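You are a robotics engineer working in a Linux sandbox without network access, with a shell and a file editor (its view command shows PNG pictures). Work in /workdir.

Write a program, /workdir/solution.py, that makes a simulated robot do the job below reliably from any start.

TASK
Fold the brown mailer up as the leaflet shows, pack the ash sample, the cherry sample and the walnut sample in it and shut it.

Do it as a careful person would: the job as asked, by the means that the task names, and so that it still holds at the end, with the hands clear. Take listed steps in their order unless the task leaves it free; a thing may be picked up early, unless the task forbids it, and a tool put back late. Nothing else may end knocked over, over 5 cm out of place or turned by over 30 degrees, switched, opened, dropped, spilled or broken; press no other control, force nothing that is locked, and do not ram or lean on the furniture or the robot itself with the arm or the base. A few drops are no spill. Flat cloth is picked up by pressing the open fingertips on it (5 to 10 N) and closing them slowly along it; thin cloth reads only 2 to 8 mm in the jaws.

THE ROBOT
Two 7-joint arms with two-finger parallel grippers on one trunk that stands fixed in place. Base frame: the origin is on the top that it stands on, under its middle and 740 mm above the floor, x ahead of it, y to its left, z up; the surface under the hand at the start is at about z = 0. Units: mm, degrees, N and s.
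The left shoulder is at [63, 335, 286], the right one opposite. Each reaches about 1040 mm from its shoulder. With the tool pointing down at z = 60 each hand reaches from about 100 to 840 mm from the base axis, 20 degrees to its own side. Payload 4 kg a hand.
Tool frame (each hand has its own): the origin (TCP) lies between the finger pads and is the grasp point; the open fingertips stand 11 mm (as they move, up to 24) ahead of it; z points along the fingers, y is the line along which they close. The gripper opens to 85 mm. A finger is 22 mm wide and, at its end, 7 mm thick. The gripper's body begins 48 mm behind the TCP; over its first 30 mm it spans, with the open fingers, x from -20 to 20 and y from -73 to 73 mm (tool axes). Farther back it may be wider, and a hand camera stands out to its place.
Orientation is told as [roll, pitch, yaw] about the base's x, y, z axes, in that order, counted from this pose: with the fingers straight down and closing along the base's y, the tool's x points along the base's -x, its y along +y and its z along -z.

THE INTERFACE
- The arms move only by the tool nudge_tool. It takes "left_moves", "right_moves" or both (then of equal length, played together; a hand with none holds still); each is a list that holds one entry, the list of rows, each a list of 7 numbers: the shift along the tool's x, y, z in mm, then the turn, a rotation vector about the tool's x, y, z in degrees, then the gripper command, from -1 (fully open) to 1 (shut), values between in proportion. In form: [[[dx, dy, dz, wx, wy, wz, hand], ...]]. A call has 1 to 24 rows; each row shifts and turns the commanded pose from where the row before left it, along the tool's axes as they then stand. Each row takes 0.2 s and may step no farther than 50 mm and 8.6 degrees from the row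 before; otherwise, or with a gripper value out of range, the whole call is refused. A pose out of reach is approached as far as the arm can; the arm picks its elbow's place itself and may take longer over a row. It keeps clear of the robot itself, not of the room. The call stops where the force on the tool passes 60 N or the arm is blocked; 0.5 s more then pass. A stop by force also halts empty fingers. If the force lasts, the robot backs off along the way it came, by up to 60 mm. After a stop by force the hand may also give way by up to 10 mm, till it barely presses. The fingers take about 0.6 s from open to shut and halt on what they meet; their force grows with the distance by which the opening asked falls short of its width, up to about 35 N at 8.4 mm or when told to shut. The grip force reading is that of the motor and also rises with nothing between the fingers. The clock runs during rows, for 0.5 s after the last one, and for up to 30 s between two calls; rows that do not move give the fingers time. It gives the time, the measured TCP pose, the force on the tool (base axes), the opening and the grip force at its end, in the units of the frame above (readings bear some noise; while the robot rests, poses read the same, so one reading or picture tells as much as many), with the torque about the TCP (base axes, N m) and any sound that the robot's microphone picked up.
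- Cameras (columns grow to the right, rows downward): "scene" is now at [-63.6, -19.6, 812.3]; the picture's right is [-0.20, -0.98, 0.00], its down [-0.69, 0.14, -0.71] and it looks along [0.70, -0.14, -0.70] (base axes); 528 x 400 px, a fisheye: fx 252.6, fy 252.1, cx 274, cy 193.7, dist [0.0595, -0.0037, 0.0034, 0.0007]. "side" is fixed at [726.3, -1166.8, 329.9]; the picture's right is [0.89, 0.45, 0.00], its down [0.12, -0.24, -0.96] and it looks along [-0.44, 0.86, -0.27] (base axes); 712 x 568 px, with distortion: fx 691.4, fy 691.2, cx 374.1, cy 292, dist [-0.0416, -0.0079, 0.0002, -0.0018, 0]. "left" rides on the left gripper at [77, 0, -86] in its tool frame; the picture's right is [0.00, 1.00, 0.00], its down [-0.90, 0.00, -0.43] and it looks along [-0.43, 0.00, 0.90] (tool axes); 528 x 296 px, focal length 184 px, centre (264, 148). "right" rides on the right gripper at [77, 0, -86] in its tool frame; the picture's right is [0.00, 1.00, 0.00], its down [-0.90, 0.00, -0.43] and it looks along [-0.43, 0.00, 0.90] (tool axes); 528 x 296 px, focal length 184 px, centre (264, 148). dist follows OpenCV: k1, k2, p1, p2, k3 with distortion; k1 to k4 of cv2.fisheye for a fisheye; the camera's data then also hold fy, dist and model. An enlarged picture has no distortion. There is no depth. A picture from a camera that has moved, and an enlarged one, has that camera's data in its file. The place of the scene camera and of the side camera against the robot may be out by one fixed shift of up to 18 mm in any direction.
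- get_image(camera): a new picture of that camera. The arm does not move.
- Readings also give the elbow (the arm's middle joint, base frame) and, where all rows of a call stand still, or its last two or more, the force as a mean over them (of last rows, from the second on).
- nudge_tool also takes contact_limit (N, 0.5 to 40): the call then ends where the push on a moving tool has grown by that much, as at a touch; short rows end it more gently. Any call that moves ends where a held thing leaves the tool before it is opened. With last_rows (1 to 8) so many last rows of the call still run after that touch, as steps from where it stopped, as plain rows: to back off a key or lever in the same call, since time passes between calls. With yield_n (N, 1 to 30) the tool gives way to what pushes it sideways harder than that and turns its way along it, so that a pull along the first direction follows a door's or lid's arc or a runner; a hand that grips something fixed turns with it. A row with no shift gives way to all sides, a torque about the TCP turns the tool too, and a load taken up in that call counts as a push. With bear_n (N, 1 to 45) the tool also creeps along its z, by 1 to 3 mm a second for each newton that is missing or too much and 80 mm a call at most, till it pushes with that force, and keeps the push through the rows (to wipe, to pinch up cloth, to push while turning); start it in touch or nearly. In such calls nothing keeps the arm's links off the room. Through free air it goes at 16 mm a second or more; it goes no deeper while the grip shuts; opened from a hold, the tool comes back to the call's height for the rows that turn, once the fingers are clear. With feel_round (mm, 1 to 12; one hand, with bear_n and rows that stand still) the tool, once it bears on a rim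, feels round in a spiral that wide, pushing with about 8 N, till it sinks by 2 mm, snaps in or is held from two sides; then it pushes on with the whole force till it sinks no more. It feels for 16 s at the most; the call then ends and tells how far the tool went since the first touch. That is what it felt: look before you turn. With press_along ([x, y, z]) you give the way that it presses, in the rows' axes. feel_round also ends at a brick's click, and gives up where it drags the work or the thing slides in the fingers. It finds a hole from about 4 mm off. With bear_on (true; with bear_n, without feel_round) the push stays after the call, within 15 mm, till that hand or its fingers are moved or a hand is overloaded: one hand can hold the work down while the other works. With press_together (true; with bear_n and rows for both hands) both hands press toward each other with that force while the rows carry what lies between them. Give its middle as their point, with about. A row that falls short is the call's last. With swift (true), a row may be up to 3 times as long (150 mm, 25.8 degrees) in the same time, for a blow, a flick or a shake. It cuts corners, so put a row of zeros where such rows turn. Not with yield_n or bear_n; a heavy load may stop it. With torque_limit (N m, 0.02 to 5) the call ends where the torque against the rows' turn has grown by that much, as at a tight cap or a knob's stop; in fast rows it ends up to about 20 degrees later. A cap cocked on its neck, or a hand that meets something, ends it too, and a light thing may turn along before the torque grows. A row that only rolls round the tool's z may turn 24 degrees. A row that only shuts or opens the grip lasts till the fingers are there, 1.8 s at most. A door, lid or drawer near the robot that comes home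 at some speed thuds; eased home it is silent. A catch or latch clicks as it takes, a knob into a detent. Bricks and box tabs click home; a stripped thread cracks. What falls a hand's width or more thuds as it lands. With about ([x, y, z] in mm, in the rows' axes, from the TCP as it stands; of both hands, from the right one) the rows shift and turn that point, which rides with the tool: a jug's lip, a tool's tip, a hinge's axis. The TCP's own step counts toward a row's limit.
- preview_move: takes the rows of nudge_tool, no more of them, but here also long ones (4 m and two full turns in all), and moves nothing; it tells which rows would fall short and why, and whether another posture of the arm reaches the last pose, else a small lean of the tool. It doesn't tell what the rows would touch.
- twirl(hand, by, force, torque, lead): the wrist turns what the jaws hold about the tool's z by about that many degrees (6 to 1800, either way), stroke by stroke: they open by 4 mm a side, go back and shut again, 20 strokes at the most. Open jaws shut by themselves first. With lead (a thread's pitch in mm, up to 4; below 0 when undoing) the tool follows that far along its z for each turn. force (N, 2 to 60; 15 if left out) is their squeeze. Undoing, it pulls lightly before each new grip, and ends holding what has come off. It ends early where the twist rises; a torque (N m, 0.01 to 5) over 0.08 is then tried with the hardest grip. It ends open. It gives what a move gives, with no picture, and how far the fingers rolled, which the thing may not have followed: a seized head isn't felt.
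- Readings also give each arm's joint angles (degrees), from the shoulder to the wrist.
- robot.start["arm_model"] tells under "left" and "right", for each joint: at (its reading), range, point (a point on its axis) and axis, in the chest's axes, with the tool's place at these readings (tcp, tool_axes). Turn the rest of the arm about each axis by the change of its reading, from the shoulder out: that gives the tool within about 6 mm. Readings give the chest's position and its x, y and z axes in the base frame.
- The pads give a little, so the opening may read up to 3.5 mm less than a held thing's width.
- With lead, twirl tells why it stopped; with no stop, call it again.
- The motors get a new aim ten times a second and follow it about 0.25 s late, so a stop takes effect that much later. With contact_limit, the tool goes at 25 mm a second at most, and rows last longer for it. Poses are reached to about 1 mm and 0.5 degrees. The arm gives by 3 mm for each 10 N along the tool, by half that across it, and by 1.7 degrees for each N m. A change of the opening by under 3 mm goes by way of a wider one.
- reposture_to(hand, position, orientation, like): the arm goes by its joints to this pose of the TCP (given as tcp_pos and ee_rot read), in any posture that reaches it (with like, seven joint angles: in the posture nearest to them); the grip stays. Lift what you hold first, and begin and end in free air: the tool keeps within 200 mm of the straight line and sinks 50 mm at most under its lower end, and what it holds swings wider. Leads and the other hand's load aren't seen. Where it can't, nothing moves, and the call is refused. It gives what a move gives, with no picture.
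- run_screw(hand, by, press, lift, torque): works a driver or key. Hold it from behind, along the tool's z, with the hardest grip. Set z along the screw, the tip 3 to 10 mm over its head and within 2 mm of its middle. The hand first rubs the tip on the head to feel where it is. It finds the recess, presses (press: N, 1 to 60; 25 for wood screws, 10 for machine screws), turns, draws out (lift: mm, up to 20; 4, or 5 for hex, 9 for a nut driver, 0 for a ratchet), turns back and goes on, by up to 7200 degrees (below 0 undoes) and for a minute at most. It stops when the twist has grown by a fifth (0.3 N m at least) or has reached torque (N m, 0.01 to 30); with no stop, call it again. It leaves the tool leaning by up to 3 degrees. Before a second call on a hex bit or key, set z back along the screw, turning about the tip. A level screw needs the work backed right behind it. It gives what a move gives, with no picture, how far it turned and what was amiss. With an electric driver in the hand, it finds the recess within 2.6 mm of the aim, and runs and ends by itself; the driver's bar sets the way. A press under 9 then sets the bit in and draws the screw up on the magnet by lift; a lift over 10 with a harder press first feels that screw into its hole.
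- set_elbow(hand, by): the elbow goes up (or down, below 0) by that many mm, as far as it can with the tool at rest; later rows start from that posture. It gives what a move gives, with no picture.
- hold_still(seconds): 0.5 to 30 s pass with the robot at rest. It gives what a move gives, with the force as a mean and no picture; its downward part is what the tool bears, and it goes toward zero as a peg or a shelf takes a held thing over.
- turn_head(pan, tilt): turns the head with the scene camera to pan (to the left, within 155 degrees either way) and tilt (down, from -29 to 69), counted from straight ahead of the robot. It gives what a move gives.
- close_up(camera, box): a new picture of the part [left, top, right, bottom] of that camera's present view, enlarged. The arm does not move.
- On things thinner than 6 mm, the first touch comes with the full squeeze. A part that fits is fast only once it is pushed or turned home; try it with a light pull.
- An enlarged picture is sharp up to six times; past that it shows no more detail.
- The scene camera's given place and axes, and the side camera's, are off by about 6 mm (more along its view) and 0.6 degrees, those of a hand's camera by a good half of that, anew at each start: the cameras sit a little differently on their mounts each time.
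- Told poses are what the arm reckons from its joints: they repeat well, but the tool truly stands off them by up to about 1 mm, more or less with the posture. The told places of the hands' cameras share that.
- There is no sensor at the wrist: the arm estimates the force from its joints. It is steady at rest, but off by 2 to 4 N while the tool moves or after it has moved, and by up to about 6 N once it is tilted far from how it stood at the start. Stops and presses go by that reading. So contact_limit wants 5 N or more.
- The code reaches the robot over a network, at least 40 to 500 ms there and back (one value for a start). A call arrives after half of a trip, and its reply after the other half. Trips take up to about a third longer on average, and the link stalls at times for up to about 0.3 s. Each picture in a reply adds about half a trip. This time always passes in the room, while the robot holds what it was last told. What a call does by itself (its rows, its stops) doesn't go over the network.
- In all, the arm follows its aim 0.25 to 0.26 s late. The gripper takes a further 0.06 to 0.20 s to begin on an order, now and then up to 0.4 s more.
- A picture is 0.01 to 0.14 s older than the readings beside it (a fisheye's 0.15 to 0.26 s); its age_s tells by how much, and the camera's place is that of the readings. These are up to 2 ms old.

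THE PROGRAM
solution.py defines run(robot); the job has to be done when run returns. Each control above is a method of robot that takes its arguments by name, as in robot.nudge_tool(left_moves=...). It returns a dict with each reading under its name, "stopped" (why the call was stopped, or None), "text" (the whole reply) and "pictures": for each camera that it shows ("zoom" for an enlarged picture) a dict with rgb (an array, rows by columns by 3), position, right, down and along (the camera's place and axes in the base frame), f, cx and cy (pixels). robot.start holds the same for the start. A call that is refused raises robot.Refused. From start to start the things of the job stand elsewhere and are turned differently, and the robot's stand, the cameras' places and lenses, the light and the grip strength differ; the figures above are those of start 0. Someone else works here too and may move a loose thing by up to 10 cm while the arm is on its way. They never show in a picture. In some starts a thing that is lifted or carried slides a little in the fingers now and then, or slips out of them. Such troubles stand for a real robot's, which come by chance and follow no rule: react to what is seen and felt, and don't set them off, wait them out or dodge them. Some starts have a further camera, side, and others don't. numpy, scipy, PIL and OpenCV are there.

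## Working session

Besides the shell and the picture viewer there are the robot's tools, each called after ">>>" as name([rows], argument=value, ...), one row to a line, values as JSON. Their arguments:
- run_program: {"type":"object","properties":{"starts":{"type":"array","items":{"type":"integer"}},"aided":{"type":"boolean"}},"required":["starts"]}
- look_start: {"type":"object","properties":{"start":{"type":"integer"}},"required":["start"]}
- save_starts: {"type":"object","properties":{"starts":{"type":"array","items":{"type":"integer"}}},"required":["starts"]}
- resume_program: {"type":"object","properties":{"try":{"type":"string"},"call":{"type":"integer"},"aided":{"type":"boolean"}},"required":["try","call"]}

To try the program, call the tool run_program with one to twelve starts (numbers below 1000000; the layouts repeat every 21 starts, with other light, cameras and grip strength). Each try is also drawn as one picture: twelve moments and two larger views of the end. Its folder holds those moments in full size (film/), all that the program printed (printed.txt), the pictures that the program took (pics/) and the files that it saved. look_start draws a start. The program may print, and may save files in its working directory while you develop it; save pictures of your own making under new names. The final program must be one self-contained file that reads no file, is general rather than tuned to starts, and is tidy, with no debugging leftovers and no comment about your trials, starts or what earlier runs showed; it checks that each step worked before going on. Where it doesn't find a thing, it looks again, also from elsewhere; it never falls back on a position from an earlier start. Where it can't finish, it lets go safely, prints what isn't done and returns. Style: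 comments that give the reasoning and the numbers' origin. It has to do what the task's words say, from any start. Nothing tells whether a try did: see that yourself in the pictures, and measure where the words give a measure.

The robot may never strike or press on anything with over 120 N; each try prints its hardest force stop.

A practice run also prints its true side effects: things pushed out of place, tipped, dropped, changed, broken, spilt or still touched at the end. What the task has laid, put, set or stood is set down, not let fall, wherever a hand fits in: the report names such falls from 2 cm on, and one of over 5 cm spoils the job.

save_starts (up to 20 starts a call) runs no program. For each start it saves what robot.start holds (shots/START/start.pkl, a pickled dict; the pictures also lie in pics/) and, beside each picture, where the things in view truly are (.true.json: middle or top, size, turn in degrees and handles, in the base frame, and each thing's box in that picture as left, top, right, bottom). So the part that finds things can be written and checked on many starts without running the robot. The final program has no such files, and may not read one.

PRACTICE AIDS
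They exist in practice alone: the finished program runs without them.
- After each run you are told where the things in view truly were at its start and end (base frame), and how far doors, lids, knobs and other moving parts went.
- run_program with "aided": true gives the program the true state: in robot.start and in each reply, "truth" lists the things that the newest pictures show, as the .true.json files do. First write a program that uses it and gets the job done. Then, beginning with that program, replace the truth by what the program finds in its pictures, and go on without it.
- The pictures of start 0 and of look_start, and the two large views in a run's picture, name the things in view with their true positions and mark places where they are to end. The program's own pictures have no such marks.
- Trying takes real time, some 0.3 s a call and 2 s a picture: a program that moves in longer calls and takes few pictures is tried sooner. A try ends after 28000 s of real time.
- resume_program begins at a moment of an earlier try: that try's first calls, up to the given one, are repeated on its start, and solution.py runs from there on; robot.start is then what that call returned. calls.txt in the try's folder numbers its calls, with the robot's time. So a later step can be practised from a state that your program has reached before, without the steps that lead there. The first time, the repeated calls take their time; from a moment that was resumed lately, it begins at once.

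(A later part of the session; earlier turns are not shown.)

```bash
cd /workdir && cat dev/j_see.py
```

```text
# ---------------------------------------------------------------- seeing

# Colours are told against the grey table, which cancels a camera's cast and gain:
# log(red / green), log(green / blue) and log brightness, read off pictures of the things.
TINTS = {"table": (0, 0, 0), "card": (.19, .28, -.25), "ash": (.10, .20, .24), "cherry": (.61, .36, -.45),
         "walnut": (.36, .20, -.89), "floor": (.27, -.03, -.2), "black": (0, 0, -1.4)}
# Inside the box the light is dim and brown.
BOXED_TINTS = {"card": (.24, .33, -1), "ash": (.135, .245, -.45), "cherry": (.63, .375, -1),
               "walnut": (.35, .20, -1.2), "label": (.03, .05, -.3)}
WOODS = ("ash", "cherry", "walnut")
TINT_SPREAD = vec(.06, .05, .35)    # shadows change the brightness, hardly the hue


def robot_spheres(rig):
    """(x, y, z, radius) of spheres that cover both arms, to know what they hide."""
    spheres = []
    for hand in HANDS:
        (p, R), y, tip = rig.pose(hand), rig.width(hand) / 2, ahead(np.clip(rig.width(hand), 0, 85))
        parts = [(0, side * far, z, r) for side in (1, -1) for far, z, r in
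                 ((y + 5, tip - 8, 16), (y + 7, tip - 28, 17), (y + 20, tip - 50, 22), (y / 2 + 25, -65, 26))]
        parts += [(0, 0, z, 50) for z in range(-95, -300, -35)] + [(66, 0, -90, 32), (56, 0, -168, 48)]
        spheres += [(*p + R @ part[:3], part[3]) for part in parts]
        chain = [SHOULDER[hand] * [1, 1, 0], SHOULDER[hand], vec(*rig.now[hand + "_elbow"]), p - WRIST_TO_TCP * R[:, 2]]
        spheres += [(*c, 64) for a, b in zip(chain, chain[1:]) for c in np.linspace(a, b, 10)]
    return np.array(spheres)


class Table:
    """The free part of the table: from its front edge to the leaflet's foot, and along to its end."""
    front = -272    # the right arm's foot stands at this edge

    def __init__(self, leaflet=400, end=1100):    # ample, until they have been seen
        self.leaflet, self.end = leaflet, end

    def holds(self, P):
        return (P @ BACK > self.front) & (P @ BACK < self.leaflet) & (P @ ALONG < self.end) & (P @ ALONG > 0)


def table_grid(back, along):
    return back[:, None, None] * BACK + along[None, :, None] * ALONG


def survey_table(views):
    """Finds the table's end where its grey stops, and the leaflet's
    foot as the best long straight step up in brightness."""
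    along = np.arange(600, 1100, 4.)
    grid = table_grid(np.arange(-220, 0, 4.), along)
    grey = np.percentile(sum(view.evidence("table", grid) for view in views), 75, axis=0) > 0
    begun = grey.cumsum().clip(0, 1)    # the blank may cover the first stretch
    end = along[np.cumsum(np.where(grey, 1, -.5) * begun).argmax()]

    back, along, best = np.arange(140, 340, 2.), np.arange(140, 760, 6.), (0, 0)
    for slant in np.arange(-.15, .15, .01):
        grid, rise = table_grid(back, along) + slant * (along - 450)[:, None] * BACK, 0
        for view in views:
            pixels = view.pixels(grid)
            bright = view.read(view.tint[..., 2], pixels)
            plain = view.read(view.seen * (view.field("card") < 0), pixels) > .99
            rise = np.maximum(rise, np.clip(bright[4:] - bright[:-4], 0, .2) * plain[4:] * plain[:-4])
        row = np.convolve(rise.mean(1), [1, 1, 1], "same").argmax()
        best = max(best, (rise[row].mean(), back[row + 2] - abs(slant) * 200))
    return Table(best[1] if best[0] > .07 else 400, end)


def table_tint(tint, where, reach):
    """The tint that the bare table has, or would have, all over a picture. Of all that shows
    `where` the table must be, it is the least warm in hue. Lamps and daylight make that hue drift
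    across the table, but gently, while the things on it differ by 0.2 and more at once. So the
    bare part is grown from there, by `reach` or so at a time, over all that is within 0.07."""
    warmth = tint[..., 0] + tint[..., 1]
    bare = where & (warmth < np.percentile(warmth[where], 8) + .14)
    overall = np.median(tint[bare], axis=0)
    local = np.zeros_like(tint) + overall
    for _ in range(6):
        weight = cv2.erode(bare.astype(np.float32), np.ones((3, 3)))    # not the rims of the things
        sums = np.dstack([(tint[..., :2] - overall[:2]) * weight[..., None], weight])
        sums = cv2.GaussianBlur(sums, (0, 0), reach) + cv2.GaussianBlur(sums, (0, 0), 4 * reach) / 20
        local[..., :2] = overall[:2] + sums[..., :2] / (sums[..., 2:] + 1e-3)
        bare = where & (abs(tint - local)[..., :2].max(2) < .07)
    return local


class View:
    """A picture without distortion. `fix` mends the camera's told place: a shift (mm) and a
    turn (degrees), both in the axes of its mount."""

    def __init__(self, picture, camera, mount, spheres, fixes, table):
        self.camera, self.mount, self.fixes = camera, mount, fixes
        self.told = vec(*picture["position"]), np.array([picture[k] for k in ("right", "down", "along")])
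        self.f, self.middle = picture["f"], vec(picture["cx"] - .5, picture["cy"] - .5)
        logs = np.log(cv2.GaussianBlur(picture["rgb"].astype(np.float32), (0, 0), .7) + 4)
        self.size = logs.shape[1::-1]

        position, axes = self.place()
        pixels = np.dstack(np.meshgrid(*[np.arange(1.5, n, 4) for n in self.size]))
        rays = np.dstack([(pixels - self.middle) / self.f, np.ones(pixels.shape[:2])]) @ axes
        rays /= np.linalg.norm(rays, axis=2, keepdims=True)
        to = spheres[:, :3] - position
        beyond = (to ** 2).sum(1) - spheres[:, 3] ** 2
        seen = ~(rays @ to[beyond > 0].T > np.sqrt(beyond[beyond > 0])).any(2)
        self.seen = cv2.resize(seen.astype(np.float32), self.size, interpolation=cv2.INTER_NEAREST)

        ground = position - rays * position[2] / np.minimum(rays[..., 2:], -.01)
        self.over_table = cv2.resize(table.holds(ground).astype(np.float32), self.size)
        self.tint = np.dstack([logs[..., 0] - logs[..., 1], logs[..., 1] - logs[..., 2], logs.mean(2)])
        coarse = cv2.resize(self.tint, seen.shape[::-1], interpolation=cv2.INTER_AREA)
        lit = coarse[..., 2] > np.median(coarse[..., 2]) - .6
        where = seen & lit & table.holds(ground) & (ground @ BACK < 230)    # 230: short of the leaflet
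        self.usable = where.sum() > 100
        if self.usable:
            cells_a_mm = self.f / 4 / np.median(np.linalg.norm(ground[where] - position, axis=1))
            self.tint -= cv2.resize(table_tint(coarse, where, 20 * cells_a_mm), self.size)
        self.tints, self.fields = TINTS, {}

    def place(self, fix=None):
        fix = self.fixes[self.camera] if fix is None else fix
        spin = Rotation.from_rotvec(self.mount @ fix[3:], degrees=True).as_matrix()
        return self.told[0] + self.mount @ fix[:3], self.told[1] @ spin.T

    def pixels(self, P, fix=None):
        position, axes = self.place(fix)
        d = (P - position) @ axes.T
        return self.middle + self.f * d[..., :2] / np.maximum(d[..., 2:], 5)

    def field(self, stuff):
        """From -1 to 1: how much each pixel looks like that stuff."""
        if stuff not in self.fields:
            if stuff == "card":    # yellowness alone: it holds in shadow, and the pink floor has none
                share = np.clip((.3 * self.tint[..., 0] + self.tint[..., 1]) / .3, 0, 1)
            else:
                odds = {k: np.exp(-np.linalg.norm((self.tint - tint) / TINT_SPREAD, axis=2))
                        for k, tint in self.tints.items()}
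                share = odds[stuff] / sum(odds.values())
            if stuff in WOODS:
                share = cv2.morphologyEx(share, cv2.MORPH_OPEN, np.ones((3, 3)))
                filled = np.zeros(share.shape, np.uint8)    # the white label is part of the sample
                blobs = cv2.findContours((share > .5).astype(np.uint8), cv2.RETR_EXTERNAL, cv2.CHAIN_APPROX_SIMPLE)[0]
                for blob in blobs:
                    hull = cv2.convexHull(blob)
                    if cv2.contourArea(blob) > .45 * cv2.contourArea(hull):
                        cv2.fillConvexPoly(filled, hull, 1)
                share = np.maximum(share, cv2.blur(filled.astype(np.float32), (3, 3)))
            self.fields[stuff] = (2 * share - 1).astype(np.float32)
        return self.fields[stuff]

    def read(self, image, pixels):
        return cv2.remap(image, pixels.astype(np.float32), None, cv2.INTER_LINEAR, borderValue=0)

    def trusted(self, stuff):
        """The field, but 0 behind the arms. Off the table there is other card and wood
        (pallets, the leaflet's pictures), so there it only tells where the stuff is not."""
        return np.minimum(self.field(stuff), self.over_table) * self.seen

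    def evidence(self, stuff, P):
        return self.read(self.trusted(stuff), self.pixels(P))


def silhouette(slabs, to_pixels, size):
    """A slab is (R, t, the outline of its middle plane, half its thickness)."""
    mask = np.zeros(size[::-1], np.uint8)
    for R, t, outline, half in slabs:
        for z in (-half, 0, half):
            corners = np.clip(to_pixels(t + (outline + z * UP) @ R.T), -2000, 2000)
            cv2.fillPoly(mask, [np.round(corners * 8).astype(np.int32)], 1, shift=3)
    return mask


def search(views, stuff, shape, middle, reach, yaws, size, z, grid):
    """The frame within reach at which the shape best fills the stuff, seen from above on the
    plane z, and the share of the evidence that agrees. `size` bounds the shape's radius."""
    def shadow(C, Q):    # the grid cells on which the points Q fall, seen from C
        return n + (C + (Q - C) * (z - C[2]) / np.minimum(Q[:, 2:] - C[2], -20) - middle)[:, :2] / grid

    n, m = int(size / grid) + 4, int(reach / grid)
    steps = grid * np.arange(-n - m, n + m + 1)
    P = np.dstack([*np.meshgrid(middle[0] + steps, middle[1] + steps), np.full((len(steps),) * 2, z)])
    maps, best = [view.evidence(stuff, P) for view in views], (-np.inf, Frame(middle, 0), 0)
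    for yaw in yaws if views else ():
        slabs, score, forms = shape(Frame(middle, yaw)), 0, []
        for view, evidence in zip(views, maps):
            mask = silhouette(slabs, partial(shadow, view.place()[0]), (2 * n + 1,) * 2)
            forms.append(2 * mask.astype(np.float32) - cv2.dilate(mask, np.ones((7, 7))))    # a rim counts against
            score = score + cv2.matchTemplate(evidence, forms[-1], cv2.TM_CCORR)
        j, i = np.unravel_index(score.argmax(), score.shape)
        if score[j, i] > best[0]:
            most = sum((abs(form) * (evidence[j:j + 2 * n + 1, i:i + 2 * n + 1] != 0)).sum()
                       for form, evidence in zip(forms, maps))
            most = max(most, abs(forms[0]).sum() / 3)    # a third of the shape must be in view
            best = score[j, i], Frame(middle[:2] + grid * vec(i - m, j - m), yaw), score[j, i] / most
    return best[1:]


def rim(slabs):
    """Points along all the slabs' edges: (slab, point, the edge's outward normal) in the slab's own axes."""
    parts = []
    for k, (_, _, outline, _) in enumerate(slabs):
        ahead_of = np.roll(outline, -1, 0)
        sense = np.sign(np.cross(outline, ahead_of)[:, 2].sum())
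        for a, b in zip(outline, ahead_of):
            count = int(np.linalg.norm(b - a) / 7)
            parts += [(k, *a + (b - a) * (i + .5) / count, *sense * unit(np.cross(b - a, UP))) for i in range(count)]
    parts = np.array(parts)
    return parts[:, 0].astype(int), parts[:, 1:4], parts[:, 4:]


def edges(view, stuff, slabs, which, points, normals, span):
    """Finds where the stuff ends, up to `span` mm from the model's outline in that view.
    Returns the model's points (slab, local place), the pixels found, their normals and mm a pixel,
    and apart from these how many of the points should have been in view."""
    R, t, half = (np.array([slab[k] for slab in slabs])[which] for k in (0, 1, 3))

    def world(local):
        return t + np.einsum("nij,nj->ni", R, local)

    eye = np.einsum("nji,nj->ni", R, view.place()[0] - world(points))
    # Where the cut edge faces the camera, the outline runs along the slab's far face.
    points = points - (half * np.sign(eye[:, 2]) * np.sign((eye * normals).sum(1)))[:, None] * UP
    at = view.pixels(world(points))
    along, out = (view.pixels(world(points + d)) - at for d in (np.cross(UP, normals), normals))
    across = along[:, ::-1] * [1, -1] / (np.linalg.norm(along, axis=1, keepdims=True) + 1e-9)
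    across *= np.sign((across * out).sum(1))[:, None]
    scale = np.linalg.norm(eye, axis=1) / view.f
    steps = np.linspace(-1, 1, 41)[None] * (span / scale + 2.5)[:, None]
    lines = at[:, None] + steps[..., None] * across[:, None]
    inside = view.read(silhouette(slabs, view.pixels, view.size).astype(np.float32), lines)
    keep = (view.read(view.seen, lines).min(1) > .99) & ((inside * (steps > 1.8)).max(1) < .5)
    fall = sum(sign * view.read(view.field(stuff), lines - sign * 1.3 * across[:, None]) for sign in (1, -1))
    peak = (fall * np.exp(-np.linspace(-.7, .7, 41) ** 2)).argmax(1)
    rows = np.arange(len(peak))
    mass = np.clip(fall - .5 * fall[rows, peak, None], 0, None) * (abs(steps - steps[rows, peak, None]) < 2.5) + 1e-9
    offset = (mass * steps).sum(1) / mass.sum(1)
    found = keep & (fall[rows, peak] > .6) & (peak % 40 > 0)
    return [part[found] for part in (which, points, at + offset[:, None] * across, across, scale)], keep.sum()


def fit(views, stuff, shape, start, weight, spans, fixes=lambda x, view: None):
    """Least squares of the model's outline on the edges seen. `shape` makes slabs of the numbers,
    which are believed to be `start` with the information matrix `weight`.
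    Returns them, their covariance, and the share and count of outline points that agree."""
    x, outline = start.copy(), rim(shape(start))
    if not views:
        return x, np.linalg.inv(weight), 0, 0
    for span in spans:
        for view in views:
            if fixes(x, view) is not None:
                view.fixes[view.camera] = fixes(x, view)
        matches, expected = zip(*[edges(view, stuff, shape(x), *outline, span) for view in views])
        # A pixel's third, and a millimetre for the model. Neighbours err alike: 1 in 6 counts.
        noise = np.concatenate([np.hypot(m[4] / 3, 1) for m in matches])

        def misses(x):
            R, t = (np.array([slab[k] for slab in shape(x)]) for k in (0, 1))
            parts = []
            for view, (k, local, pixels, across, scale) in zip(views, matches):
                model = view.pixels(t[k] + np.einsum("nij,nj->ni", R[k], local), fixes(x, view))
                parts.append(((model - pixels) * across).sum(1) * scale)
            return np.concatenate(parts) / noise

        miss = misses(x)
        slope = [(misses(x + .05 * step) - miss) / .05 for step in np.eye(len(x))]
        # Blur makes the stuff look a little larger or smaller all round: one more unknown a view.
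        owner = np.repeat(range(len(views)), [len(m[0]) for m in matches])
        scale = np.concatenate([m[4] for m in matches])
        slope = np.column_stack(slope + [(owner == k) * scale / noise for k in range(len(views))])
        prior = block_diag(weight, np.eye(len(views)) / .7 ** 2)
        pull = np.r_[weight @ (start - x), np.zeros(len(views))]
        change = np.zeros(len(prior))
        for width in np.geomspace(span, 1 + span / 6, 5):    # edges that miss by far count less and less
            trusted = slope.T / (1 + ((miss + slope @ change) / width) ** 2) ** 2 / 6
            covariance = np.linalg.inv(prior + trusted @ slope)
            change = covariance @ (pull - trusted @ miss)
        x = x + change[:len(x)]
    agree = (abs(miss + slope @ change) < 2).sum()
    return x, covariance[:len(x), :len(x)], agree / max(sum(expected), 1), agree


def mailer_slabs(frame, angles):
    return [(R, t, PANELS[name][3], 1.5) for name, (R, t) in folded(frame, angles).items()]


SAMPLE = vec((45, 24, 8), (-45, 24, 8), (-45, -24, 8), (45, -24, 8))    # 90 by 48 by 16


def sample_slabs(frame, floor=0):
    return [(frame.M, frame.c + floor * UP, SAMPLE, 8)]


def corners(slabs):
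    return np.vstack([t + outline @ R.T for R, t, outline, _ in slabs])


def agreement(views, stuff, slabs):
    """How much of the stuff the slabs cover, less what else they cover, in square mm."""
    total, middle = 0, corners(slabs[:1]).mean(0)
    for view in views:
        covered = (silhouette(slabs, view.pixels, view.size) * view.trusted(stuff)).sum()
        total += covered * (np.linalg.norm(view.place()[0] - middle) / view.f) ** 2
    return total


def locate(views, name, middle, reach, floor=0):
    """A sample that lies flat at that height within reach of the middle, or None. Its wood tells
    which it is; against the table, its whole outline then tells exactly where."""
    shape = partial(sample_slabs, floor=floor)
    S, sure = search(views, name, shape, middle, reach, range(0, 180, 6), 55, floor + 16, 2)
    x, _, share, _ = fit(views, name if floor else "card", lambda x: shape(Frame(x, x[2])),
                         np.r_[S.c[:2], S.yaw], np.diag(vec(6, 6, 10) ** -2), (7, 4, 2.5))
    print('    locate', name, 'sure %.2f share %.2f' % (sure, share)) #dev
    return (Frame(x, x[2]) if share > .5 else S) if sure > .45 else None


CAMERAS = ("scene", *HANDS)
SIDE = ("outer", "top", "inner")


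class Eyes:
    """What is known of the mailer, the samples, the table and the cameras themselves."""

    def __init__(self, rig):
        self.rig, self.B, self.angles, self.samples, self.table = rig, None, {}, {}, Table()
        # The cameras' mends, and their information matrix: the errors that the interface gives.
        self.fixes = {camera: np.zeros(6) for camera in CAMERAS}
        self.known = np.diag(np.repeat([12, .7, 3.5, .4, 3.5, .4], 3) ** -2.)
        rig.call("turn_head", pan=-38, tilt=55)
        self.lenses = {"scene": rig.call("get_image", camera="scene")["pictures"]["scene"],
                       **{hand: rig.robot.start["pictures"][hand] for hand in HANDS}}
        self.homes = {camera: self.mount(camera) for camera in CAMERAS}

    def mount(self, camera):
        return self.rig.pose(camera) if camera in HANDS else (np.zeros(3), np.eye(3))

    def window(self, camera, points):
        """The part of the camera's picture that holds the points."""
        lens, (p0, R0), (p, R) = self.lenses[camera], self.homes[camera], self.mount(camera)
        axes = np.array([lens[k] for k in ("right", "down", "along")])
        d = (p0 + (points - p) @ R @ R0.T - lens["position"]) @ axes.T
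        slope, size = d[:, :2] / np.maximum(d[:, 2:], 1), np.array(lens["rgb"].shape[1::-1])
        if lens.get("model") == "fisheye":
            r = np.linalg.norm(slope, axis=1, keepdims=True)
            slope *= np.arctan(r) * (1 + lens["dist"][0] * np.arctan(r) ** 2) / r
        pixels = np.clip(vec(lens["cx"], lens["cy"]) + lens["f"] * slope, 0, size)
        low, high = np.floor(pixels.min(0)), np.ceil(pixels.max(0))
        return [int(n) for n in (*low, *high)] if (high - low).min() > 24 else None

    def view(self, camera, points=None, margin=0):
        """A list of one picture, enlarged to the points and a margin round them if they are given;
        it is empty if that camera cannot show them."""
        if points is None:
            picture = self.rig.call("get_image", camera=camera)["pictures"][camera]
        else:
            box = self.window(camera, np.vstack([points + margin * toward(a) for a in range(0, 360, 45)]))
            if box is None:
                return []
            picture = self.rig.call("close_up", camera=camera, box=box)["pictures"]["zoom"]
        self.rig.keep(camera, picture) #dev
        view = View(picture, camera, self.mount(camera)[1], robot_spheres(self.rig), self.fixes, self.table)
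        return [view] if view.usable else []

    def views(self, points, margin):
        return self.view("scene", points, margin) + self.view("left") + self.view("right")

    def blank(self, guess=None):
        """Finds the flat blank. Being large and well known, it also tells how the cameras truly sit."""
        def shape(F):
            return mailer_slabs(F, {})

        views = self.views(corners(shape(guess)), 45) if guess else self.views(st(0, 440)[None], 450)
        fixes = np.array([self.fixes[camera] for camera in CAMERAS])
        start, shifted = guess, fixes.copy()
        if guess is None:
            start, _ = search(views, "card", shape, st(0, 440), 250, range(0, 360, 5), 340, 3, 6)
            if self.B is None and len(views) == 3:    # the scene camera may be 3 cm out at first
                yaws = start.yaw + np.arange(-6, 7, 2)
                by_scene, start = (search(some, "card", shape, start.c, 40, yaws, 340, 3, 4)[0]
                                   for some in (views[:1], views[1:]))
                shifted[0, :3] += start.c - by_scene.c
        x, covariance, share, count = fit(
            views, "card", lambda x: shape(Frame(x, x[2])), np.r_[start.c[:2], start.yaw, shifted.ravel()],
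            block_diag(np.eye(3) / 20 ** 2, self.known), (14, 8, 4, 3),
            lambda x, view: x[3:].reshape(3, 6)[CAMERAS.index(view.camera)])
        self.report = share, count, np.sqrt(np.diag(covariance)[:3]) #dev
        if share < .65 or count < 100:    # a true fit has nine tenths of some 300 points
            self.fixes.update(zip(CAMERAS, fixes))
            return self.blank() if guess else None
        self.fixes.update(zip(CAMERAS, x[3:].reshape(3, 6)))
        self.B, self.known = Frame(x, x[2]), np.linalg.inv(covariance[3:, 3:])
        return self.B

    def settle(self, views, B, angles, changed):
        """Fits the mailer's place and the angles of its free panels; returns the agreement too."""
        locked = any(name[0] == "top" and angle > 60 for name, angle in angles.items())
        held = ("front", "back") if locked else ()    # a locked side holds both walls by their ears
        loose = [name for name, angle in angles.items()
                 if name not in held and name[0] not in SIDE and not (name[0].endswith("ear") and angle > 45)]
        spread = np.r_[8, 8, 4, [8 if name in changed else 2.5 for name in loose]]

        def parts(x):
            return Frame(x, x[2]), {**angles, **dict(zip(loose, x[3:]))}

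        start = np.r_[B.c[:2], B.yaw, [angles[name] for name in loose]]
        x, _, share, count = fit(views, "card", lambda x: mailer_slabs(*parts(x)), start,
                                 np.diag(spread ** -2.), (14, 12, 7, 4, 3))
        self.report = share, count, np.sqrt(np.diag(_)[:3]) #dev
        return share * (count > 60), *parts(x)

    def mailer(self, guess=None, changed=None):
        """Finds the mailer near the guess, or None. `changed` holds the angles that the last step
        should have left; self.angles then tells those that it did leave."""
        guess, changed, before = guess or self.B, changed or {}, self.angles
        hoped = {**before, **changed}
        points = corners(mailer_slabs(guess, hoped) + mailer_slabs(guess, before))
        views = self.views(points, 45)
        share, B, _ = self.settle(views, guess, hoped, {})
        if share < .6:    # it has been moved, or the step went wrong
            views = self.view("scene", points, 150) + views
            far = [view for view in views if view.place()[0][2] > 280]
            yaws, results = guess.yaw + np.arange(-40, 41, 4), []
            for angles in (hoped, before):
                found, _ = search(far, "card", partial(mailer_slabs, angles=angles), guess.c, 130, yaws, 400, 40, 5)
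                results += [self.settle(views, F, angles, {}) for F in (guess, found)]
            B = max(results, key=lambda result: result[0])[1]
        # How far did the step get, as a whole and then panel by panel? A panel that the outline
        # does not show counts as done: 600 square mm, a sixth of an ear, must speak against it.
        angles = hoped
        for names in [changed] + [[name] for name in changed]:
            options = {k: {**angles, **{name: before.get(name, 0) * (1 - k) + changed[name] * k for name in names}}
                       for k in np.arange(0, 1.25, .1)}
            scores = {k: agreement(views, "card", mailer_slabs(B, option)) - 600 * abs(1 - k) ** .5
                      for k, option in options.items()}
            angles = options[max(scores, key=scores.get)]
        share, B, angles = self.settle(views, B, angles, changed)
        if share < .5:
            return None
        self.B, self.angles = B, angles
        return B

    def sample(self, name, reach):
        """Looks closely for a sample near where it was last seen."""
        middle = self.samples[name].c
        S = locate(self.view("right", middle[None], reach + 50), name, middle, reach)
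        self.samples[name] = S or self.samples[name]
        return S

    def seek(self, name):
        """Looks for a sample all over the table, then closely at the likeliest place."""
        views = self.view("right") + self.view("scene", st(0, 600)[None], 300)
        self.samples[name], _ = search(views, name, sample_slabs, st(0, 600), 380, range(0, 180, 15), 55, 16, 5)
        return self.sample(name, 30)

    def contents(self):
        """{name: place} of the samples that lie in the open box, seen from above it."""
        opening = self.B.out([(u, v, 70) for u, v in ((-93, -63), (93, -63), (93, 63), (-93, 63))])
        views = self.view("right", opening, 25)
        for view in views:
            view.tints, view.tint = BOXED_TINTS, cv2.GaussianBlur(view.tint, (0, 0), 1.5)
            view.over_table = cv2.fillConvexPoly(np.zeros_like(view.seen), view.pixels(opening).astype(np.int32), 1)
        return {name: S for name in WOODS if (S := locate(views, name, self.B.c, 80, 3))}
```

```bash
cd /workdir && cat dev/z_dev.py all.sh fin.py sum.sh dry.py; ls runs/066_start131; tail -40 runs/066_start131/log.txt | cut -c1-400
```

```text
import os, traceback, builtins
from PIL import Image
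def variant():
    for k in range(100):
        try: os.close(os.open(f'/tmp/var_{RUNID}_{k}',os.O_CREAT|os.O_EXCL)); return k
        except FileExistsError: pass
def print(*a):
    with open('log.txt','a') as f: f.write(' '.join(str(x) for x in a)+'\n')
def dproject(cam,P):
    d=np.asarray(P,float)-np.array(cam['position'])
    x=d@np.array(cam['right']); y=d@np.array(cam['down']); z=d@np.array(cam['along'])
    a,b=x/z,y/z
    if cam.get('model')=='fisheye':
        r=np.hypot(x,y)+1e-9; th=np.arctan2(r,z); k=cam['dist']
        td=th*(1+k[0]*th**2+k[1]*th**4+k[2]*th**6+k[3]*th**8)
        a,b=x/r*td,y/r*td
    return cam['cx']+cam['f']*a,cam['cy']+cam.get('fy',cam['f'])*b
class Dev(Rig):
    def __init__(s,robot):
        s.truth={}; s.n=0; s.cams={}; s.B=None; s.ncall=0
        super().__init__(robot); s.note(robot.start)
    def note(s,r):
        if r.get('truth'): s.fresh=[t['name'] for t in r['truth']]
        for t in (r.get('truth') or []): s.truth[t['name']]=t
    def call(s,control,**a):
        r=super().call(control,**a); s.note(r); s.ncall+=1
        if r.get('stopped') or 'out of reach' in r['text']: print('   STOP #%d'%s.ncall,control,r.get('stopped'),r['text'][max(0,r['text'].find('out of reach')-80):][:200].replace('\n',' ') if 'out of reach' in r['text'] else '')
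        for l in r['text'].split('\n'):
            if any(w in l.lower() for w in('click','thud','sound','crack','hear')): print('   SOUND',l[:150])
        return r
    kept=[]
    def press(s,hand,*a):
        super().press(hand,*a); s.say('press jolts %d'%s.jolts,[hand])
    def keep(s,camera,p):
        if type(s.robot).__name__!='Mock': s.kept.append(dict(camera=camera,pic={k:v for k,v in p.items() if k!='rgb'},png=cv2.imencode('.png',p['rgb'])[1].tobytes(),now={k:v for k,v in s.now.items() if k not in('pictures','truth')}))
    def say(s,tag,hands=HANDS,q=False):
        f=lambda v:' '.join(f'{x:.1f}' for x in v)
        B=s.B or Frame((0,0),0)
        print(tag,f"#{s.ncall} t{s.now['clock']:.0f}",' | '.join(f"{h[0]} {f(B.local(s.pose(h)[0]))} F {f(s.force(h)@B.M)} w{s.width(h):.1f}"+(f" q{np.round(s.now[h+'_joint angles']).astype(int).tolist()}" if q else '') for h in hands))
    def save(s,c,tag):
        s.n+=1
        im=c['rgb'].copy(); cv2.putText(im,tag,(4,16),0,.55,(255,255,0),2)
        Image.fromarray(im).save(f's{s.n:02d}_{tag}.png')
        import pickle; pickle.dump(dict(cam={k:v for k,v in c.items() if k!='rgb'},poses={h:(*s.pose(h),s.width(h)) for h in HANDS},truth=dict(s.truth)),open(f's{s.n:02d}_{tag}.pkl','wb'))
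    def pic(s,cam,tag=None):
        c=s.call('get_image',camera=cam)['pictures'][cam]
        if tag: s.save(c,tag)
        return c
    def look(s,tag,at=(0,0,60),half=260,cam='side'):
        if cam not in s.cams: s.cams[cam]=s.robot.start.get('pictures',{}).get(cam) or s.pic(cam)
        c=s.cams[cam]; P=s.B(*at)
        u,v=dproject(c,P); k=c['f']*half/np.linalg.norm(P-c['position'])
        H,W=c['rgb'].shape[:2]
        box=[int(max(0,u-k)),int(max(0,v-k*H/W)),int(min(W,u+k)),int(min(H,v+k*H/W))]
        z=s.call('close_up',camera=cam,box=box)['pictures']['zoom']
        s.save(z,tag); s.angles(tag)
    def angles(s,tag=''):
        if 'brown mailer' not in s.truth: return
        ab=lambda n:''.join(w[0].upper() if w in('left','right') else w[:3] for w in n.split()[2:] if w not in('wall','flap'))
        m=s.truth['brown mailer']; d=s.B.local(vec(*m['centre']))
        print('  >',tag,' '.join(f"{ab(n)}={t['now']:.{int(getattr(s,'fine',0) and any(k in n for k in('top','inner','outer')))}f}"+('' if n in s.fresh else '?') for n,t in s.truth.items() if 'now' in t and abs(t['now'])>1.5),f"| box {d[0]:.0f} {d[1]:.0f} {d[2]:.0f} yaw {wrap(m['yaw']-s.B.yaw):.0f} tilt {m['tilt']}")
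    def expect(s,skip=(),**a):
        if 'box' in a:
            s.B=a['box']
            if type(s.robot).__name__=='Mock': s.robot.setbox(a['box'])
        elif type(s.robot).__name__=='Mock': s.robot.expect(skip,a)
    def truebox(s,expect=None):
        if expect is not None:
            s.B=expect
            if type(s.robot).__name__=='Mock': s.robot.setbox(expect)
            s.look('box')
        t=s.truth['brown mailer']; s.B=Frame(t['centre'],t['yaw']); return s.B
def run(robot):
    try: main(Dev(robot))
    except Exception: print(traceback.format_exc()[-900:])
np.set_printoptions(precision=1,suppress=True)
#!/bin/bash
cd /workdir; ./mk.sh c_blank h_model d_steer f_prim g_fold i_shut j_see k_job y_stub
"""builds the final solution.py from dev/*"""
import re,py_compile
parts=[]
for n in '0_head a_geom b_arm c_blank h_model d_steer f_prim g_fold i_shut j_see k_job 9_run'.split():
    t=''.join(l for l in open(f'/workdir/dev/{n}.py') if not l.rstrip().endswith('#dev'))
    parts.append(t.strip('\n'))
s=parts[0]+'\n'+'\n\n\n'.join(parts[1:])+'\n'
s=re.sub(r'\n{4,}','\n\n\n',s); s=re.sub(r'\n\n\n( +)',r'\n\n\1',s)
open('/workdir/solution.py','w').write(s); py_compile.compile('/workdir/solution.py',doraise=True)
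print(len(s.split('\n')),'lines; long:',[(i+1,len(l)) for i,l in enumerate(s.split('\n')) if len(l)>120])
#!/bin/bash
# usage: sum.sh NNN : the notable lines of each log
cd /workdir; for d in $(ls -d runs/$1_* | sort -V); do echo "== $d $(grep -o ' t[0-9]* ' $d/log.txt | tail -1) air$(grep -c '^air' $d/log.txt) strokes$(grep -c '^steer' $d/log.txt) grips$(grep -c '^gripped' $d/log.txt) $(grep -o 'jolts [0-9]*' $d/log.txt | tail -1) minq $(grep -o ' q0\.[0-9]*' $d/log.txt | sort | head -1)"; grep "LOST\|None \|passed its\|blocked\|out of reach\|^Stopped\|Error\|Not clearly\|thud\|crack" $d/log.txt | cut -c1-${2:-170}; done
"""kinematic dry run of solution.py: python3 dry.py start [station]"""
import os; os.environ["DRY"]="1"
import sys,os,pickle,copy,runpy,tempfile,numpy as np
from scipy.spatial.transform import Rotation as Rot
sys.path.insert(0,'/workdir/dev'); from util import truth
G=runpy.run_path('/workdir/solution.py')
import coll; coll.load(G); C=os.environ.get('C')
class Refused(Exception): pass
class Mock:
    Refused=Refused
    def __init__(s,n,station):
        s.start=pickle.load(open(f'/workdir/shots/{n}/start.pkl','rb')); s.tr=truth(n)
        if station: s.tr['brown mailer'].update(centre=list(G['STATION'].c),yaw=G['STATION'].yaw)
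        s.start['truth']=list(s.tr.values()); s.r={k:v for k,v in s.start.items() if k not in('pictures','truth')}
        s.r.update(stopped=None,text='')
        s.P={h:[np.array(s.r[h+'_tcp_pos'],float),G['FINGERS_DOWN'].copy()] for h in('left','right')}; s.bad=set(); s.n=0; s.flip={}; s.q={}
    def setbox(s,F): s.tr['brown mailer'].update(centre=list(F.c),yaw=F.yaw)
    ang={}; skip=(); near={}
    def expect(s,skip,a):
        s.skip=skip; s.ang.update(a.pop('angles',{})); s.ang.update(a)
    worst={}; k=0
    low=[]
    def collide(s,hands):
        if os.environ.get('LOW') and s.n>=int(os.environ['LOW']):
            for h in hands:
                P=np.vstack(list(coll.world(*s.P[h],s.r[h+'_gripper_width']).values())); s.low.append(P[P[:,2]<26][::5])
            t=s.tr['brown mailer']; ang=dict(s.ang)
            for name,(M,tt) in G['folded'](G['Frame'](t['centre'],t['yaw']),ang).items():
                P=tt+G['PANELS'][name][3]@M.T; s.low.append(P[P[:,2]<26])
        if os.environ.get('R'):
            s.k+=1
            if s.k%3 or s.n<int(os.environ['R']): return
            poses={h:(*s.P[h],s.r[h+'_gripper_width']) for h in s.P}; o=coll.robot_clear(poses)
            for h in hands:
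                P=np.vstack(list(coll.world(*poses[h]).values())); P=P[P[:,2]<270]
                if len(P): o[h,'leaflet']=((222+.58*P[:,2]-P@G['BACK'])*.87).min()
                if h in s.q: o[h,'joint']=G['spare'](s.q[h])+20; o[h,'wall']=380-coll.fk(h,s.q[h])[2][1]@G['BACK']-30
            for k,v in o.items():
                if v<s.worst.get(k,(40,))[0]: s.worst[k]=(v,s.n+1)
        if not C or not int(C.split('-')[0])<=s.n+1<=int(C.split('-')[1]): return
        t=s.tr['brown mailer']; F=G['Frame'](t['centre'],t['yaw']); poses={h:(*s.P[h],s.r[h+'_gripper_width']) for h in s.P}
        o={k:v for k,v in coll.robot_clear(poses).items() if v<25}
        for h in hands: o.update({(h[0],*k):v for k,v in coll.clear(*poses[h],F,s.ang,s.skip,7).items() if not(k[0] in('tip','finger') and k[1] in('base',))})
        for k,v in o.items(): s.near[k]=min(v,s.near.get(k,99))
    def reply(s,**k):
        if s.near:
            import traceback; fr=[f for f in traceback.extract_stack() if f.filename.endswith('solution.py') and f.name not in('call','move','to','by','run','grip')]
            print('#%d'%(s.n+1),'/'.join(f.name for f in fr[1:]),'; '.join(' '.join(str(x).replace("'",'') for x in k)+' %.0f'%v for k,v in s.near.items())); s.near={}
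        s.n+=1
        if os.environ.get('Q') and int(os.environ['Q'].split('-')[0])<=s.n<=int(os.environ['Q'].split('-')[1]):
            for h in s.q:
                E=coll.fk(h,s.q[h])[2][1]; a=G['arm_points'](h,*s.P[h])
                print('#%d'%s.n,h[0],s.q[h].round().astype(int),'sw',a and min(range(-120,121,2),key=lambda a:np.linalg.norm(G['arm_points'](h,*s.P[h],a)[1]-E)),end='   ')
            print()
        for h,(p,R) in s.P.items():
            s.r[h+'_tcp_pos']=list(p); s.r[h+'_ee_rot']=list(Rot.from_matrix(R@G['FINGERS_DOWN']).as_euler('xyz',degrees=True))
            if h in s.q: s.r[h+'_joint angles']=list(s.q[h]); s.r[h+'_elbow']=list(coll.fk(h,s.q[h])[2][1])
        return dict(s.r,**k)
    def chk(s,h,like=None):
        p,R=s.P[h]
        if like is not None: s.q[h]=np.array(like,float)
        if h not in s.q: s.q[h]=np.array(s.start[h+'_joint angles'],float)
        q,err=coll.ik(h,s.q[h],p,R); s.q[h]=q; m=G['spare'](q); coll.Q[h]=q
        E=coll.fk(h,q)[2][1]; e=E@G['BACK']; s.emax=max(getattr(s,'emax',0),e)
        if (m<2 or err>1 or e>335) and (s.n,h) not in s.bad and not os.environ.get('R'): s.bad.add((s.n,h)); print('DRY call',s.n+1,h,'margin',round(m),'err',round(err),'elbow s',round(e),p.round(),q.round(),'wrist dist',round(np.linalg.norm(p-309.5*R[:,2]-G['SHOULDER'][h])))
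    def nudge_tool(s,left_moves=None,right_moves=None,contact_limit=None,**k):
        stop=None
        for h,m in(('left',left_moves),('right',right_moves)):
            if m: s.r.pop(h+'_still pressing with',0); s.r.update({h+'_still pressing with':30} if k.get('bear_on') else {})
        ms={h:m[0] for h,m in(('left',left_moves),('right',right_moves)) if m}; n=len(next(iter(ms.values()))); assert 1<=n<=24
        for i in range(n):
            for h,m in ms.items():
                r=np.array(m[i]); assert np.linalg.norm(r[:3])<=50.01 and (np.linalg.norm(r[3:6])<=8.61 or abs(r[5])<=24 and np.linalg.norm(r[:5])<1e-6) and abs(r[6])<=1,r
                p,R=s.P[h]; s.r[h+'_gripper_width']=(1-r[6])*42.5
                for f in((.33,.67,1) if C and np.linalg.norm(r[:3])>12 else (1,)):
                    s.P[h]=[p+f*R@r[:3],R@Rot.from_rotvec(f*np.radians(r[3:6])).as_matrix()]; s.collide([h])
                s.chk(h)
        s.r['clock']+=.2*n+.7
        return s.reply(stopped=stop,text='click' if any(abs(r[6]-(1-7/42.5))<1e-6 for m in ms.values() for r in m) else '')
    def reposture_to(s,hand,position,orientation,like=None):
        s.P[hand]=[np.array(position),Rot.from_euler('xyz',orientation,degrees=True).as_matrix()@G['FINGERS_DOWN']]; s.chk(hand,like); s.r['clock']+=5; return s.reply()
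    def get_image(s,camera): return s.reply(pictures={camera:copy.deepcopy(s.start['pictures'][camera])},truth=list(s.tr.values()))
    def close_up(s,camera,box): return s.reply(pictures={'zoom':copy.deepcopy(s.start['pictures'][camera])},truth=list(s.tr.values()))
    def hold_still(s,seconds): return s.reply()
    def set_elbow(s,hand,by):
        p,R=s.P[hand]; E=coll.fk(hand,s.q[hand])[2][1]; sw=min(range(-120,121,2),key=lambda a:np.linalg.norm(G['arm_points'](hand,p,R,a)[1]-E)); z=E[2]+by
        while abs(sw)>1 and by>0 and G['arm_points'](hand,p,R,sw)[1][2]<z:
            sw-=2*np.sign(sw); q=min((G['joints'](hand,p,R,sw,f) for f in(0,1)),key=lambda q:abs(q-s.q[hand]).max())
            if G['spare'](q)<0 or abs(q-s.q[hand]).max()>60: break
            s.q[hand]=q
        return s.reply()
    def turn_head(s,pan,tilt): return s.reply()
os.chdir(tempfile.mkdtemp()); m=Mock(int(sys.argv[1]),len(sys.argv)>2); G['run'](m)
if os.path.exists('log.txt'):
    t=open('log.txt').read(); print(t if os.environ.get('V') else t[t.index('Traceback'):] if 'Traceback' in t else t[-600:] if 'File "' in t else 'ok')
print('calls',m.n,'clock',round(m.r['clock']),'elbow s max',round(getattr(m,'emax',0)))
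if m.worst: print('WORST (joint+20, wall-30)','; '.join('%s %.0f #%d'%(' '.join(k),*v) for k,v in m.worst.items()))

if m.low:
    P=np.vstack(m.low); S,T=P@G['BACK'],P@G['ALONG']
    print([(a,round(T[(S>=a)&(S<a+30)].max())) for a in range(-270,240,30) if ((S>=a)&(S<a+30)).any()])
calls.txt
film
film.png
log.txt
pics
printed.txt
solution.py
v001_blank.pkl
v002_blank.pkl
v003_blank.pkl
v004_sample_ash.pkl
v005_sample_cherry.pkl
v006_sample_walnut.pkl
v007_sample_cherry.pkl
v008_sample_cherry.pkl
v009_sample_cherry.pkl
v010_sample_walnut.pkl
v011_sample_walnut.pkl
v012_sample_walnut.pkl
v013_blank.pkl
v014_blank.pkl
v015_blank.pkl
v016_blank.pkl
   sample cherry #40 -133 747 133 off 0 err 1.3
gripped #43 t43 r 223.0 161.9 27.1 F -0.4 0.4 1.5 w48.1
   STOP #46 nudge_tool stopped in row 3 (right hand): the force on the tool changed by as much as was asked; the commanded pose now lies on the row's line, as far along as the tool got 
down #46 t49 r 226.6 156.0 27.2 F -0.1 0.1 2.2 w48.1
    locate cherry sure 0.81 share 1.00
   sample cherry #49 -139 746 45 off 1 err 0.3
    locate walnut sure 0.81 share 1.00
   sample walnut #51 126 808 96 off 1 err 1.9
    locate walnut sure 0.81 share 0.89
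   sample walnut #53 125 808 96 off 0 err 2.0
gripped #56 t62 r 108.0 401.0 26.3 F -0.1 0.2 1.3 w48.1
down #59 t69 r 110.9 396.1 26.1 F -0.3 -0.6 5.3 w48.1
    locate walnut sure 0.78 share 1.00
   sample walnut #62 120 806 45 off 0 err 0.9
bring_into_place #68 t79 q0.95/402 at -119 472 -83.8  | err -1.1 -0.8 0.2 
blank #79 t92 q0.92/327 at -29 320 -163.8  | err -0.3 -0.4 0.2 
steer #79 t92 q0.92/327 at -29 320 -163.8  | err -0.3 -0.4 0.2 
steer #86 t99 q0.90/322 at -17 332 -172.3  | err -0.3 -0.1 -0.3 
   STOP #87 nudge_tool None , 45.5, 2.9, 78.7, -1.2, 52.0, -51.7] left_elbow: [96.0, 32.1, 579.9] left hand out of reach, approached as far as the arm can: row 7 (row 7: the arm would meet the robot's body; short by 11.0 mm and 
Traceback (most recent call last):
  File "solution.py", line 1882, in do
    stage(rig, eyes)
    ~~~~~^^^^^^^^^^^
  File "solution.py", line 1856, in bring_into_place
    steer(rig, eyes)
    ~~~~~^^^^^^^^^^^
  File "solution.py", line 1714, in steer
    stroke(rig, cage, poses)
    ~~~~~~^^^^^^^^^^^^^^^^^^
  File "solution.py", line 460, in stroke
    rig.move(ways([(poses[0], 22, 70), (poses[0], 22, 8)]))
    ~~~~~~~~^^^^^^^^^^^^^^^^^^^^^^^^^^^^^^^^^^^^^^^^^^^^^^^
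  File "solution.py", line 239, in move
    raise Trouble("the %s hand stopped short: %s" % (" and ".join(ways), why or "out of reach"))
<run_path>.Trouble: the left and right hand stopped short: out of reach

Stopped: the left and right hand stopped short: out of reach. Not done: bringing the blank into place; raising the front and back walls; closing the sides; packing the samples; bending the lid's wings; shutting the lid.
   STOP #89 nudge_tool None , 43.5, 2.9, 77.8, -1.0, 54.9, -51.8] left_elbow: [94.1, 41.9, 590.9] left hand out of reach, approached as far as the arm can: row 2 (row 2: the arm would meet the other arm; short by 4.0 mm and 0.0 
   STOP #90 nudge_tool None , 43.6, 2.9, 77.7, -1.1, 54.9, -51.8] left_elbow: [94.2, 42.1, 590.0] left hand out of reach, approached as far as the arm can: row 1 (row 1: the arm would meet the other arm; short by 24.0 mm and 0.0
table {'leaflet': np.float64(236.00000000000003), 'end': np.float64(952.0)} fixes {'scene': [6.5, 5.5, -9.8, -0.1, -0.5, 0.4], 'left': [-3.1, -2.5, 5.0, 0.2, 0.3, -0.3], 'right': [-2.2, 2.0, 9.6, 0.3, 0.1, 0.5]}
```

```bash
cd /workdir && sed -n 76,92p runs/066_start131/calls.txt | cut -c1-700; cat dev/y_stub.py; grep -n "def robot_clear" -A32 dev/coll.py
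```

```text
76 92.7 s get_image
77 92.9 s close_up
78 93.1 s get_image
79 93.2 s get_image
80 95.2 s nudge_tool
81 96.8 s nudge_tool
82 98.1 s nudge_tool
83 99.3 s nudge_tool
84 99.4 s close_up
85 99.5 s get_image
86 99.6 s get_image
87 102.6 s nudge_tool
88 104.1 s nudge_tool
89 105.1 s nudge_tool
90 105.8 s nudge_tool
91 107.5 s nudge_tool
92 109.1 s nudge_tool


import pickle, os, time, sys
NAMES={'front':'front wall','back':'back wall','lid':'lid','tuck':'tuck flap'}
for _sd,_n in((1,'right'),(-1,'left')):
    for _a,_b in(('front ear','front ear'),('back ear','back ear'),('wing','lid wing'),('outer','outer wall'),('top','wall top'),('inner','inner wall')): NAMES[_a,_sd]=_n+' '+_b
def short(k): return k[:3] if isinstance(k,str) else '-+'[k[1]>0]+''.join(w[:2] for w in k[0].split())
def caller():
    f=sys._getframe(2); n=[]
    while f and len(n)<2:
        if f.f_code.co_name not in('look','fold','<lambda>','find_blank'): n.append(f.f_code.co_name)
        f=f.f_back
    return n[0]
class Spy(Eyes):
    k=0
    def dump(s,tag,**more):
        b=s.rig; s.k+=1
        pickle.dump(dict(pics=b.kept[:],truth=dict(b.truth),B=s.B and (s.B.c,s.B.yaw),angles=dict(s.angles),fixes=dict(s.fixes),table=vars(s.table),**more),open(f'v{s.k:03d}_{tag}.pkl','wb')); b.kept.clear()
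    def tell(s,tag,B,changed=()):
        b=s.rig; t=b.truth.get('brown mailer'); o=f"{tag} #{b.ncall} t{b.now['clock']:.0f} q{s.report[0]:.2f}/{s.report[1]}"
        if B is None: return print(o,'LOST')
        o+=f' at {B.c@BACK:.0f} {B.c@ALONG:.0f} {B.yaw:.1f} '+' '.join(f'{short(k)}={s.angles[k]:.0f}' for k in changed)
        if t:
            T=Frame(t['centre'],t['yaw']); d=T.local(B.c); o+=f' | err {d[0]:.1f} {d[1]:.1f} {wrap(B.yaw-T.yaw):.1f} '
            o+=' '.join(f"{short(k)}:{b.truth['brown mailer '+n]['now']:.0f}" for k,n in NAMES.items() if 'brown mailer '+n in b.truth and 'brown mailer '+n in b.fresh and (k in changed or abs(b.truth['brown mailer '+n]['now']-s.angles.get(k,0))>4.5))
        b.B=B; print(o)
    def blank(s,guess=None):
        B=super().blank(guess); s.tell(caller(),B); s.dump('blank',guess=guess and (guess.c,guess.yaw)); return B
    def mailer(s,guess=None,changed=None):
        g=guess or s.B; before=dict(s.angles); B=super().mailer(guess,changed); s.tell(caller(),B,changed or ()); s.dump('mailer',guess=(g.c,g.yaw),changed=changed,before=before); return B
    def sample(s,n,reach):
        was=s.samples[n]; S=super().sample(n,reach); t=s.rig.truth.get(n+' sample')
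        print('   sample',n,f'#{s.rig.ncall}',S and f'{S.c@BACK:.0f} {S.c@ALONG:.0f} {S.yaw:.0f} off {np.linalg.norm(S.c-was.c):.0f}',(S and t and 'err %.1f'%np.linalg.norm(S.c[:2]-t['centre'][:2])) or ''); s.dump('sample_'+n,was=was.c,reach=reach); return S
    def contents(s):
        c=super().contents(); print('   contents',{n:s.B.local(S.c)[:2].round().tolist()+[round((S.yaw-s.B.yaw)%180)] for n,S in c.items()},[s.B.local(s.rig.truth[n+' sample']['centre']).round().tolist() for n in c if n+' sample' in s.rig.truth]); s.dump('contents'); return c
class Stub(Eyes):
    inside={}
    def true(s,n): t=s.rig.robot.tr[n]; return Frame(t['centre'],t['yaw'])
    def view(s,*a): return []
    def blank(s,guess=None): return s.mailer(guess or s.true('brown mailer'))
    def mailer(s,guess=None,changed=None):
        s.B=guess or s.B; s.rig.expect(box=s.B); s.angles={**s.angles,**(changed or {})}; s.rig.say(caller(),q=True); return s.B
    def seek(s,n): s.samples[n]=s.true(n+' sample'); return s.samples[n]
    def sample(s,n,reach): print('sample',n,round(s.samples[n].c@BACK),round(s.samples[n].c@ALONG)); return s.samples[n]
    def contents(s): return {n:Frame(s.B(u,5),s.B.yaw+90) for n,u in zip(WOODS,(54,-54,0))}
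def main(b):
    b.look=lambda *a,**k:None
    if type(b.robot).__name__=='Mock':
        globals()['survey_table']=lambda v:Table(225,float(os.environ.get('END',955)))
        b.width=lambda h:48 if h=='right' and (b.carrying or sys._getframe(1).f_code.co_name=='grasp') else 9.3 if sys._getframe(1).f_code.co_name=='shift' else Rig.width(b,h)
        b.force=lambda h:vec(0,0,(37-b.aim[h][0][2])*(1.3 if h=='left' else 3))
        return do(b,Stub(b))
    e=Spy(b); do(b,e); print('table',vars(e.table),'fixes',{k:v.round(1).tolist() for k,v in e.fixes.items()})
48:def robot_clear(poses):
49-    """poses {hand:(p,R,w)} -> clearances between the robot's own parts"""
50-    from scipy.spatial import cKDTree
51-    out={}; W={h:np.vstack(list(world(*poses[h]).values()))[::3] for h in poses}; L={}
52-    for h,(p,R,w) in poses.items():
53-        a=fk(h,Q[h])[2] if h in Q else G['arm_points'](h,p,R)
54-        if a is None: continue
55-        S,E,Wr=a; L[h]=[(S*[1,1,0],S+[0,0,40]),(S,E),(E,Wr)]
56-        link=np.vstack([np.linspace(S,E,15),np.linspace(E,Wr,15)])
57-        out[h,'mast']=min(seg(W[h],np.array([-25,0,0.]),np.array([-45,0,800.])).min()-60,seg(link,np.array([-25,0,0.]),np.array([-45,0,800.])).min()-110)
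58-    out['hand','hand']=cKDTree(W['left']).query(W['right'])[0].min()
59-    for h,o in(('left','right'),('right','left')):
60-        if o in L: out[h,'arm '+o]=min(seg(W[h],*l).min() for l in L[o])-50
61-        if h in L: out[h,'own column']=seg(W[h],*L[h][0]).min()-50
62-    return out
63-def draw(path,frame,angles,poses,views=((0,),(1,),(2,)),scale=1.1):
64-    import cv2
65-    ims=[]
66-    for ax in((0,1),(0,2),(1,2)):
67-        im=np.full((480,560,3),255,np.uint8); f=lambda P:np.stack([(280 if scale<1.5 else 450)+scale*frame.local(P)[:,ax[0]],(240 if ax==(0,1) else 440)-scale*frame.local(P)[:,ax[1]]],1).astype(np.int32)
68-        for i,(p,R,w) in enumerate(poses):
69-            for P in world(p,R,w).values():
70-                for q in f(P): cv2.circle(im,tuple(int(x) for x in q),0,[(200,0,0),(0,140,0),(160,0,160),(0,0,0)][i%4],-1)
71-        for name,(M,t) in G['folded'](frame,angles).items(): cv2.polylines(im,[f(t+G['PANELS'][name][3]@M.T)],True,(0,90,220),1)
72-        ims.append(im)
73-    cv2.imwrite(path,np.hstack(ims))
74-
75-Q={}
76-def fk(h,q):
77-    a=np.radians(q*G['SENSE'][h]); M=np.eye(3); P=G['SHOULDER'][h].copy(); pts=[P]; ax=[]
78-    Rz=lambda t:np.array([[np.cos(t),-np.sin(t),0],[np.sin(t),np.cos(t),0],[0,0,1]]); Ry=lambda t:np.array([[np.cos(t),0,np.sin(t)],[0,1,0],[-np.sin(t),0,np.cos(t)]])
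79-    for k,L in enumerate((G['UPPER_ARM'],G['FOREARM'],G['WRIST_TO_TCP'])):
80-        ax.append((P,M[:,2])); M=M@Rz(a[2*k]); ax.append((P,M[:,1])); M=M@Ry(a[2*k+1]); P=P+L*M[:,2]; pts.append(P)
```

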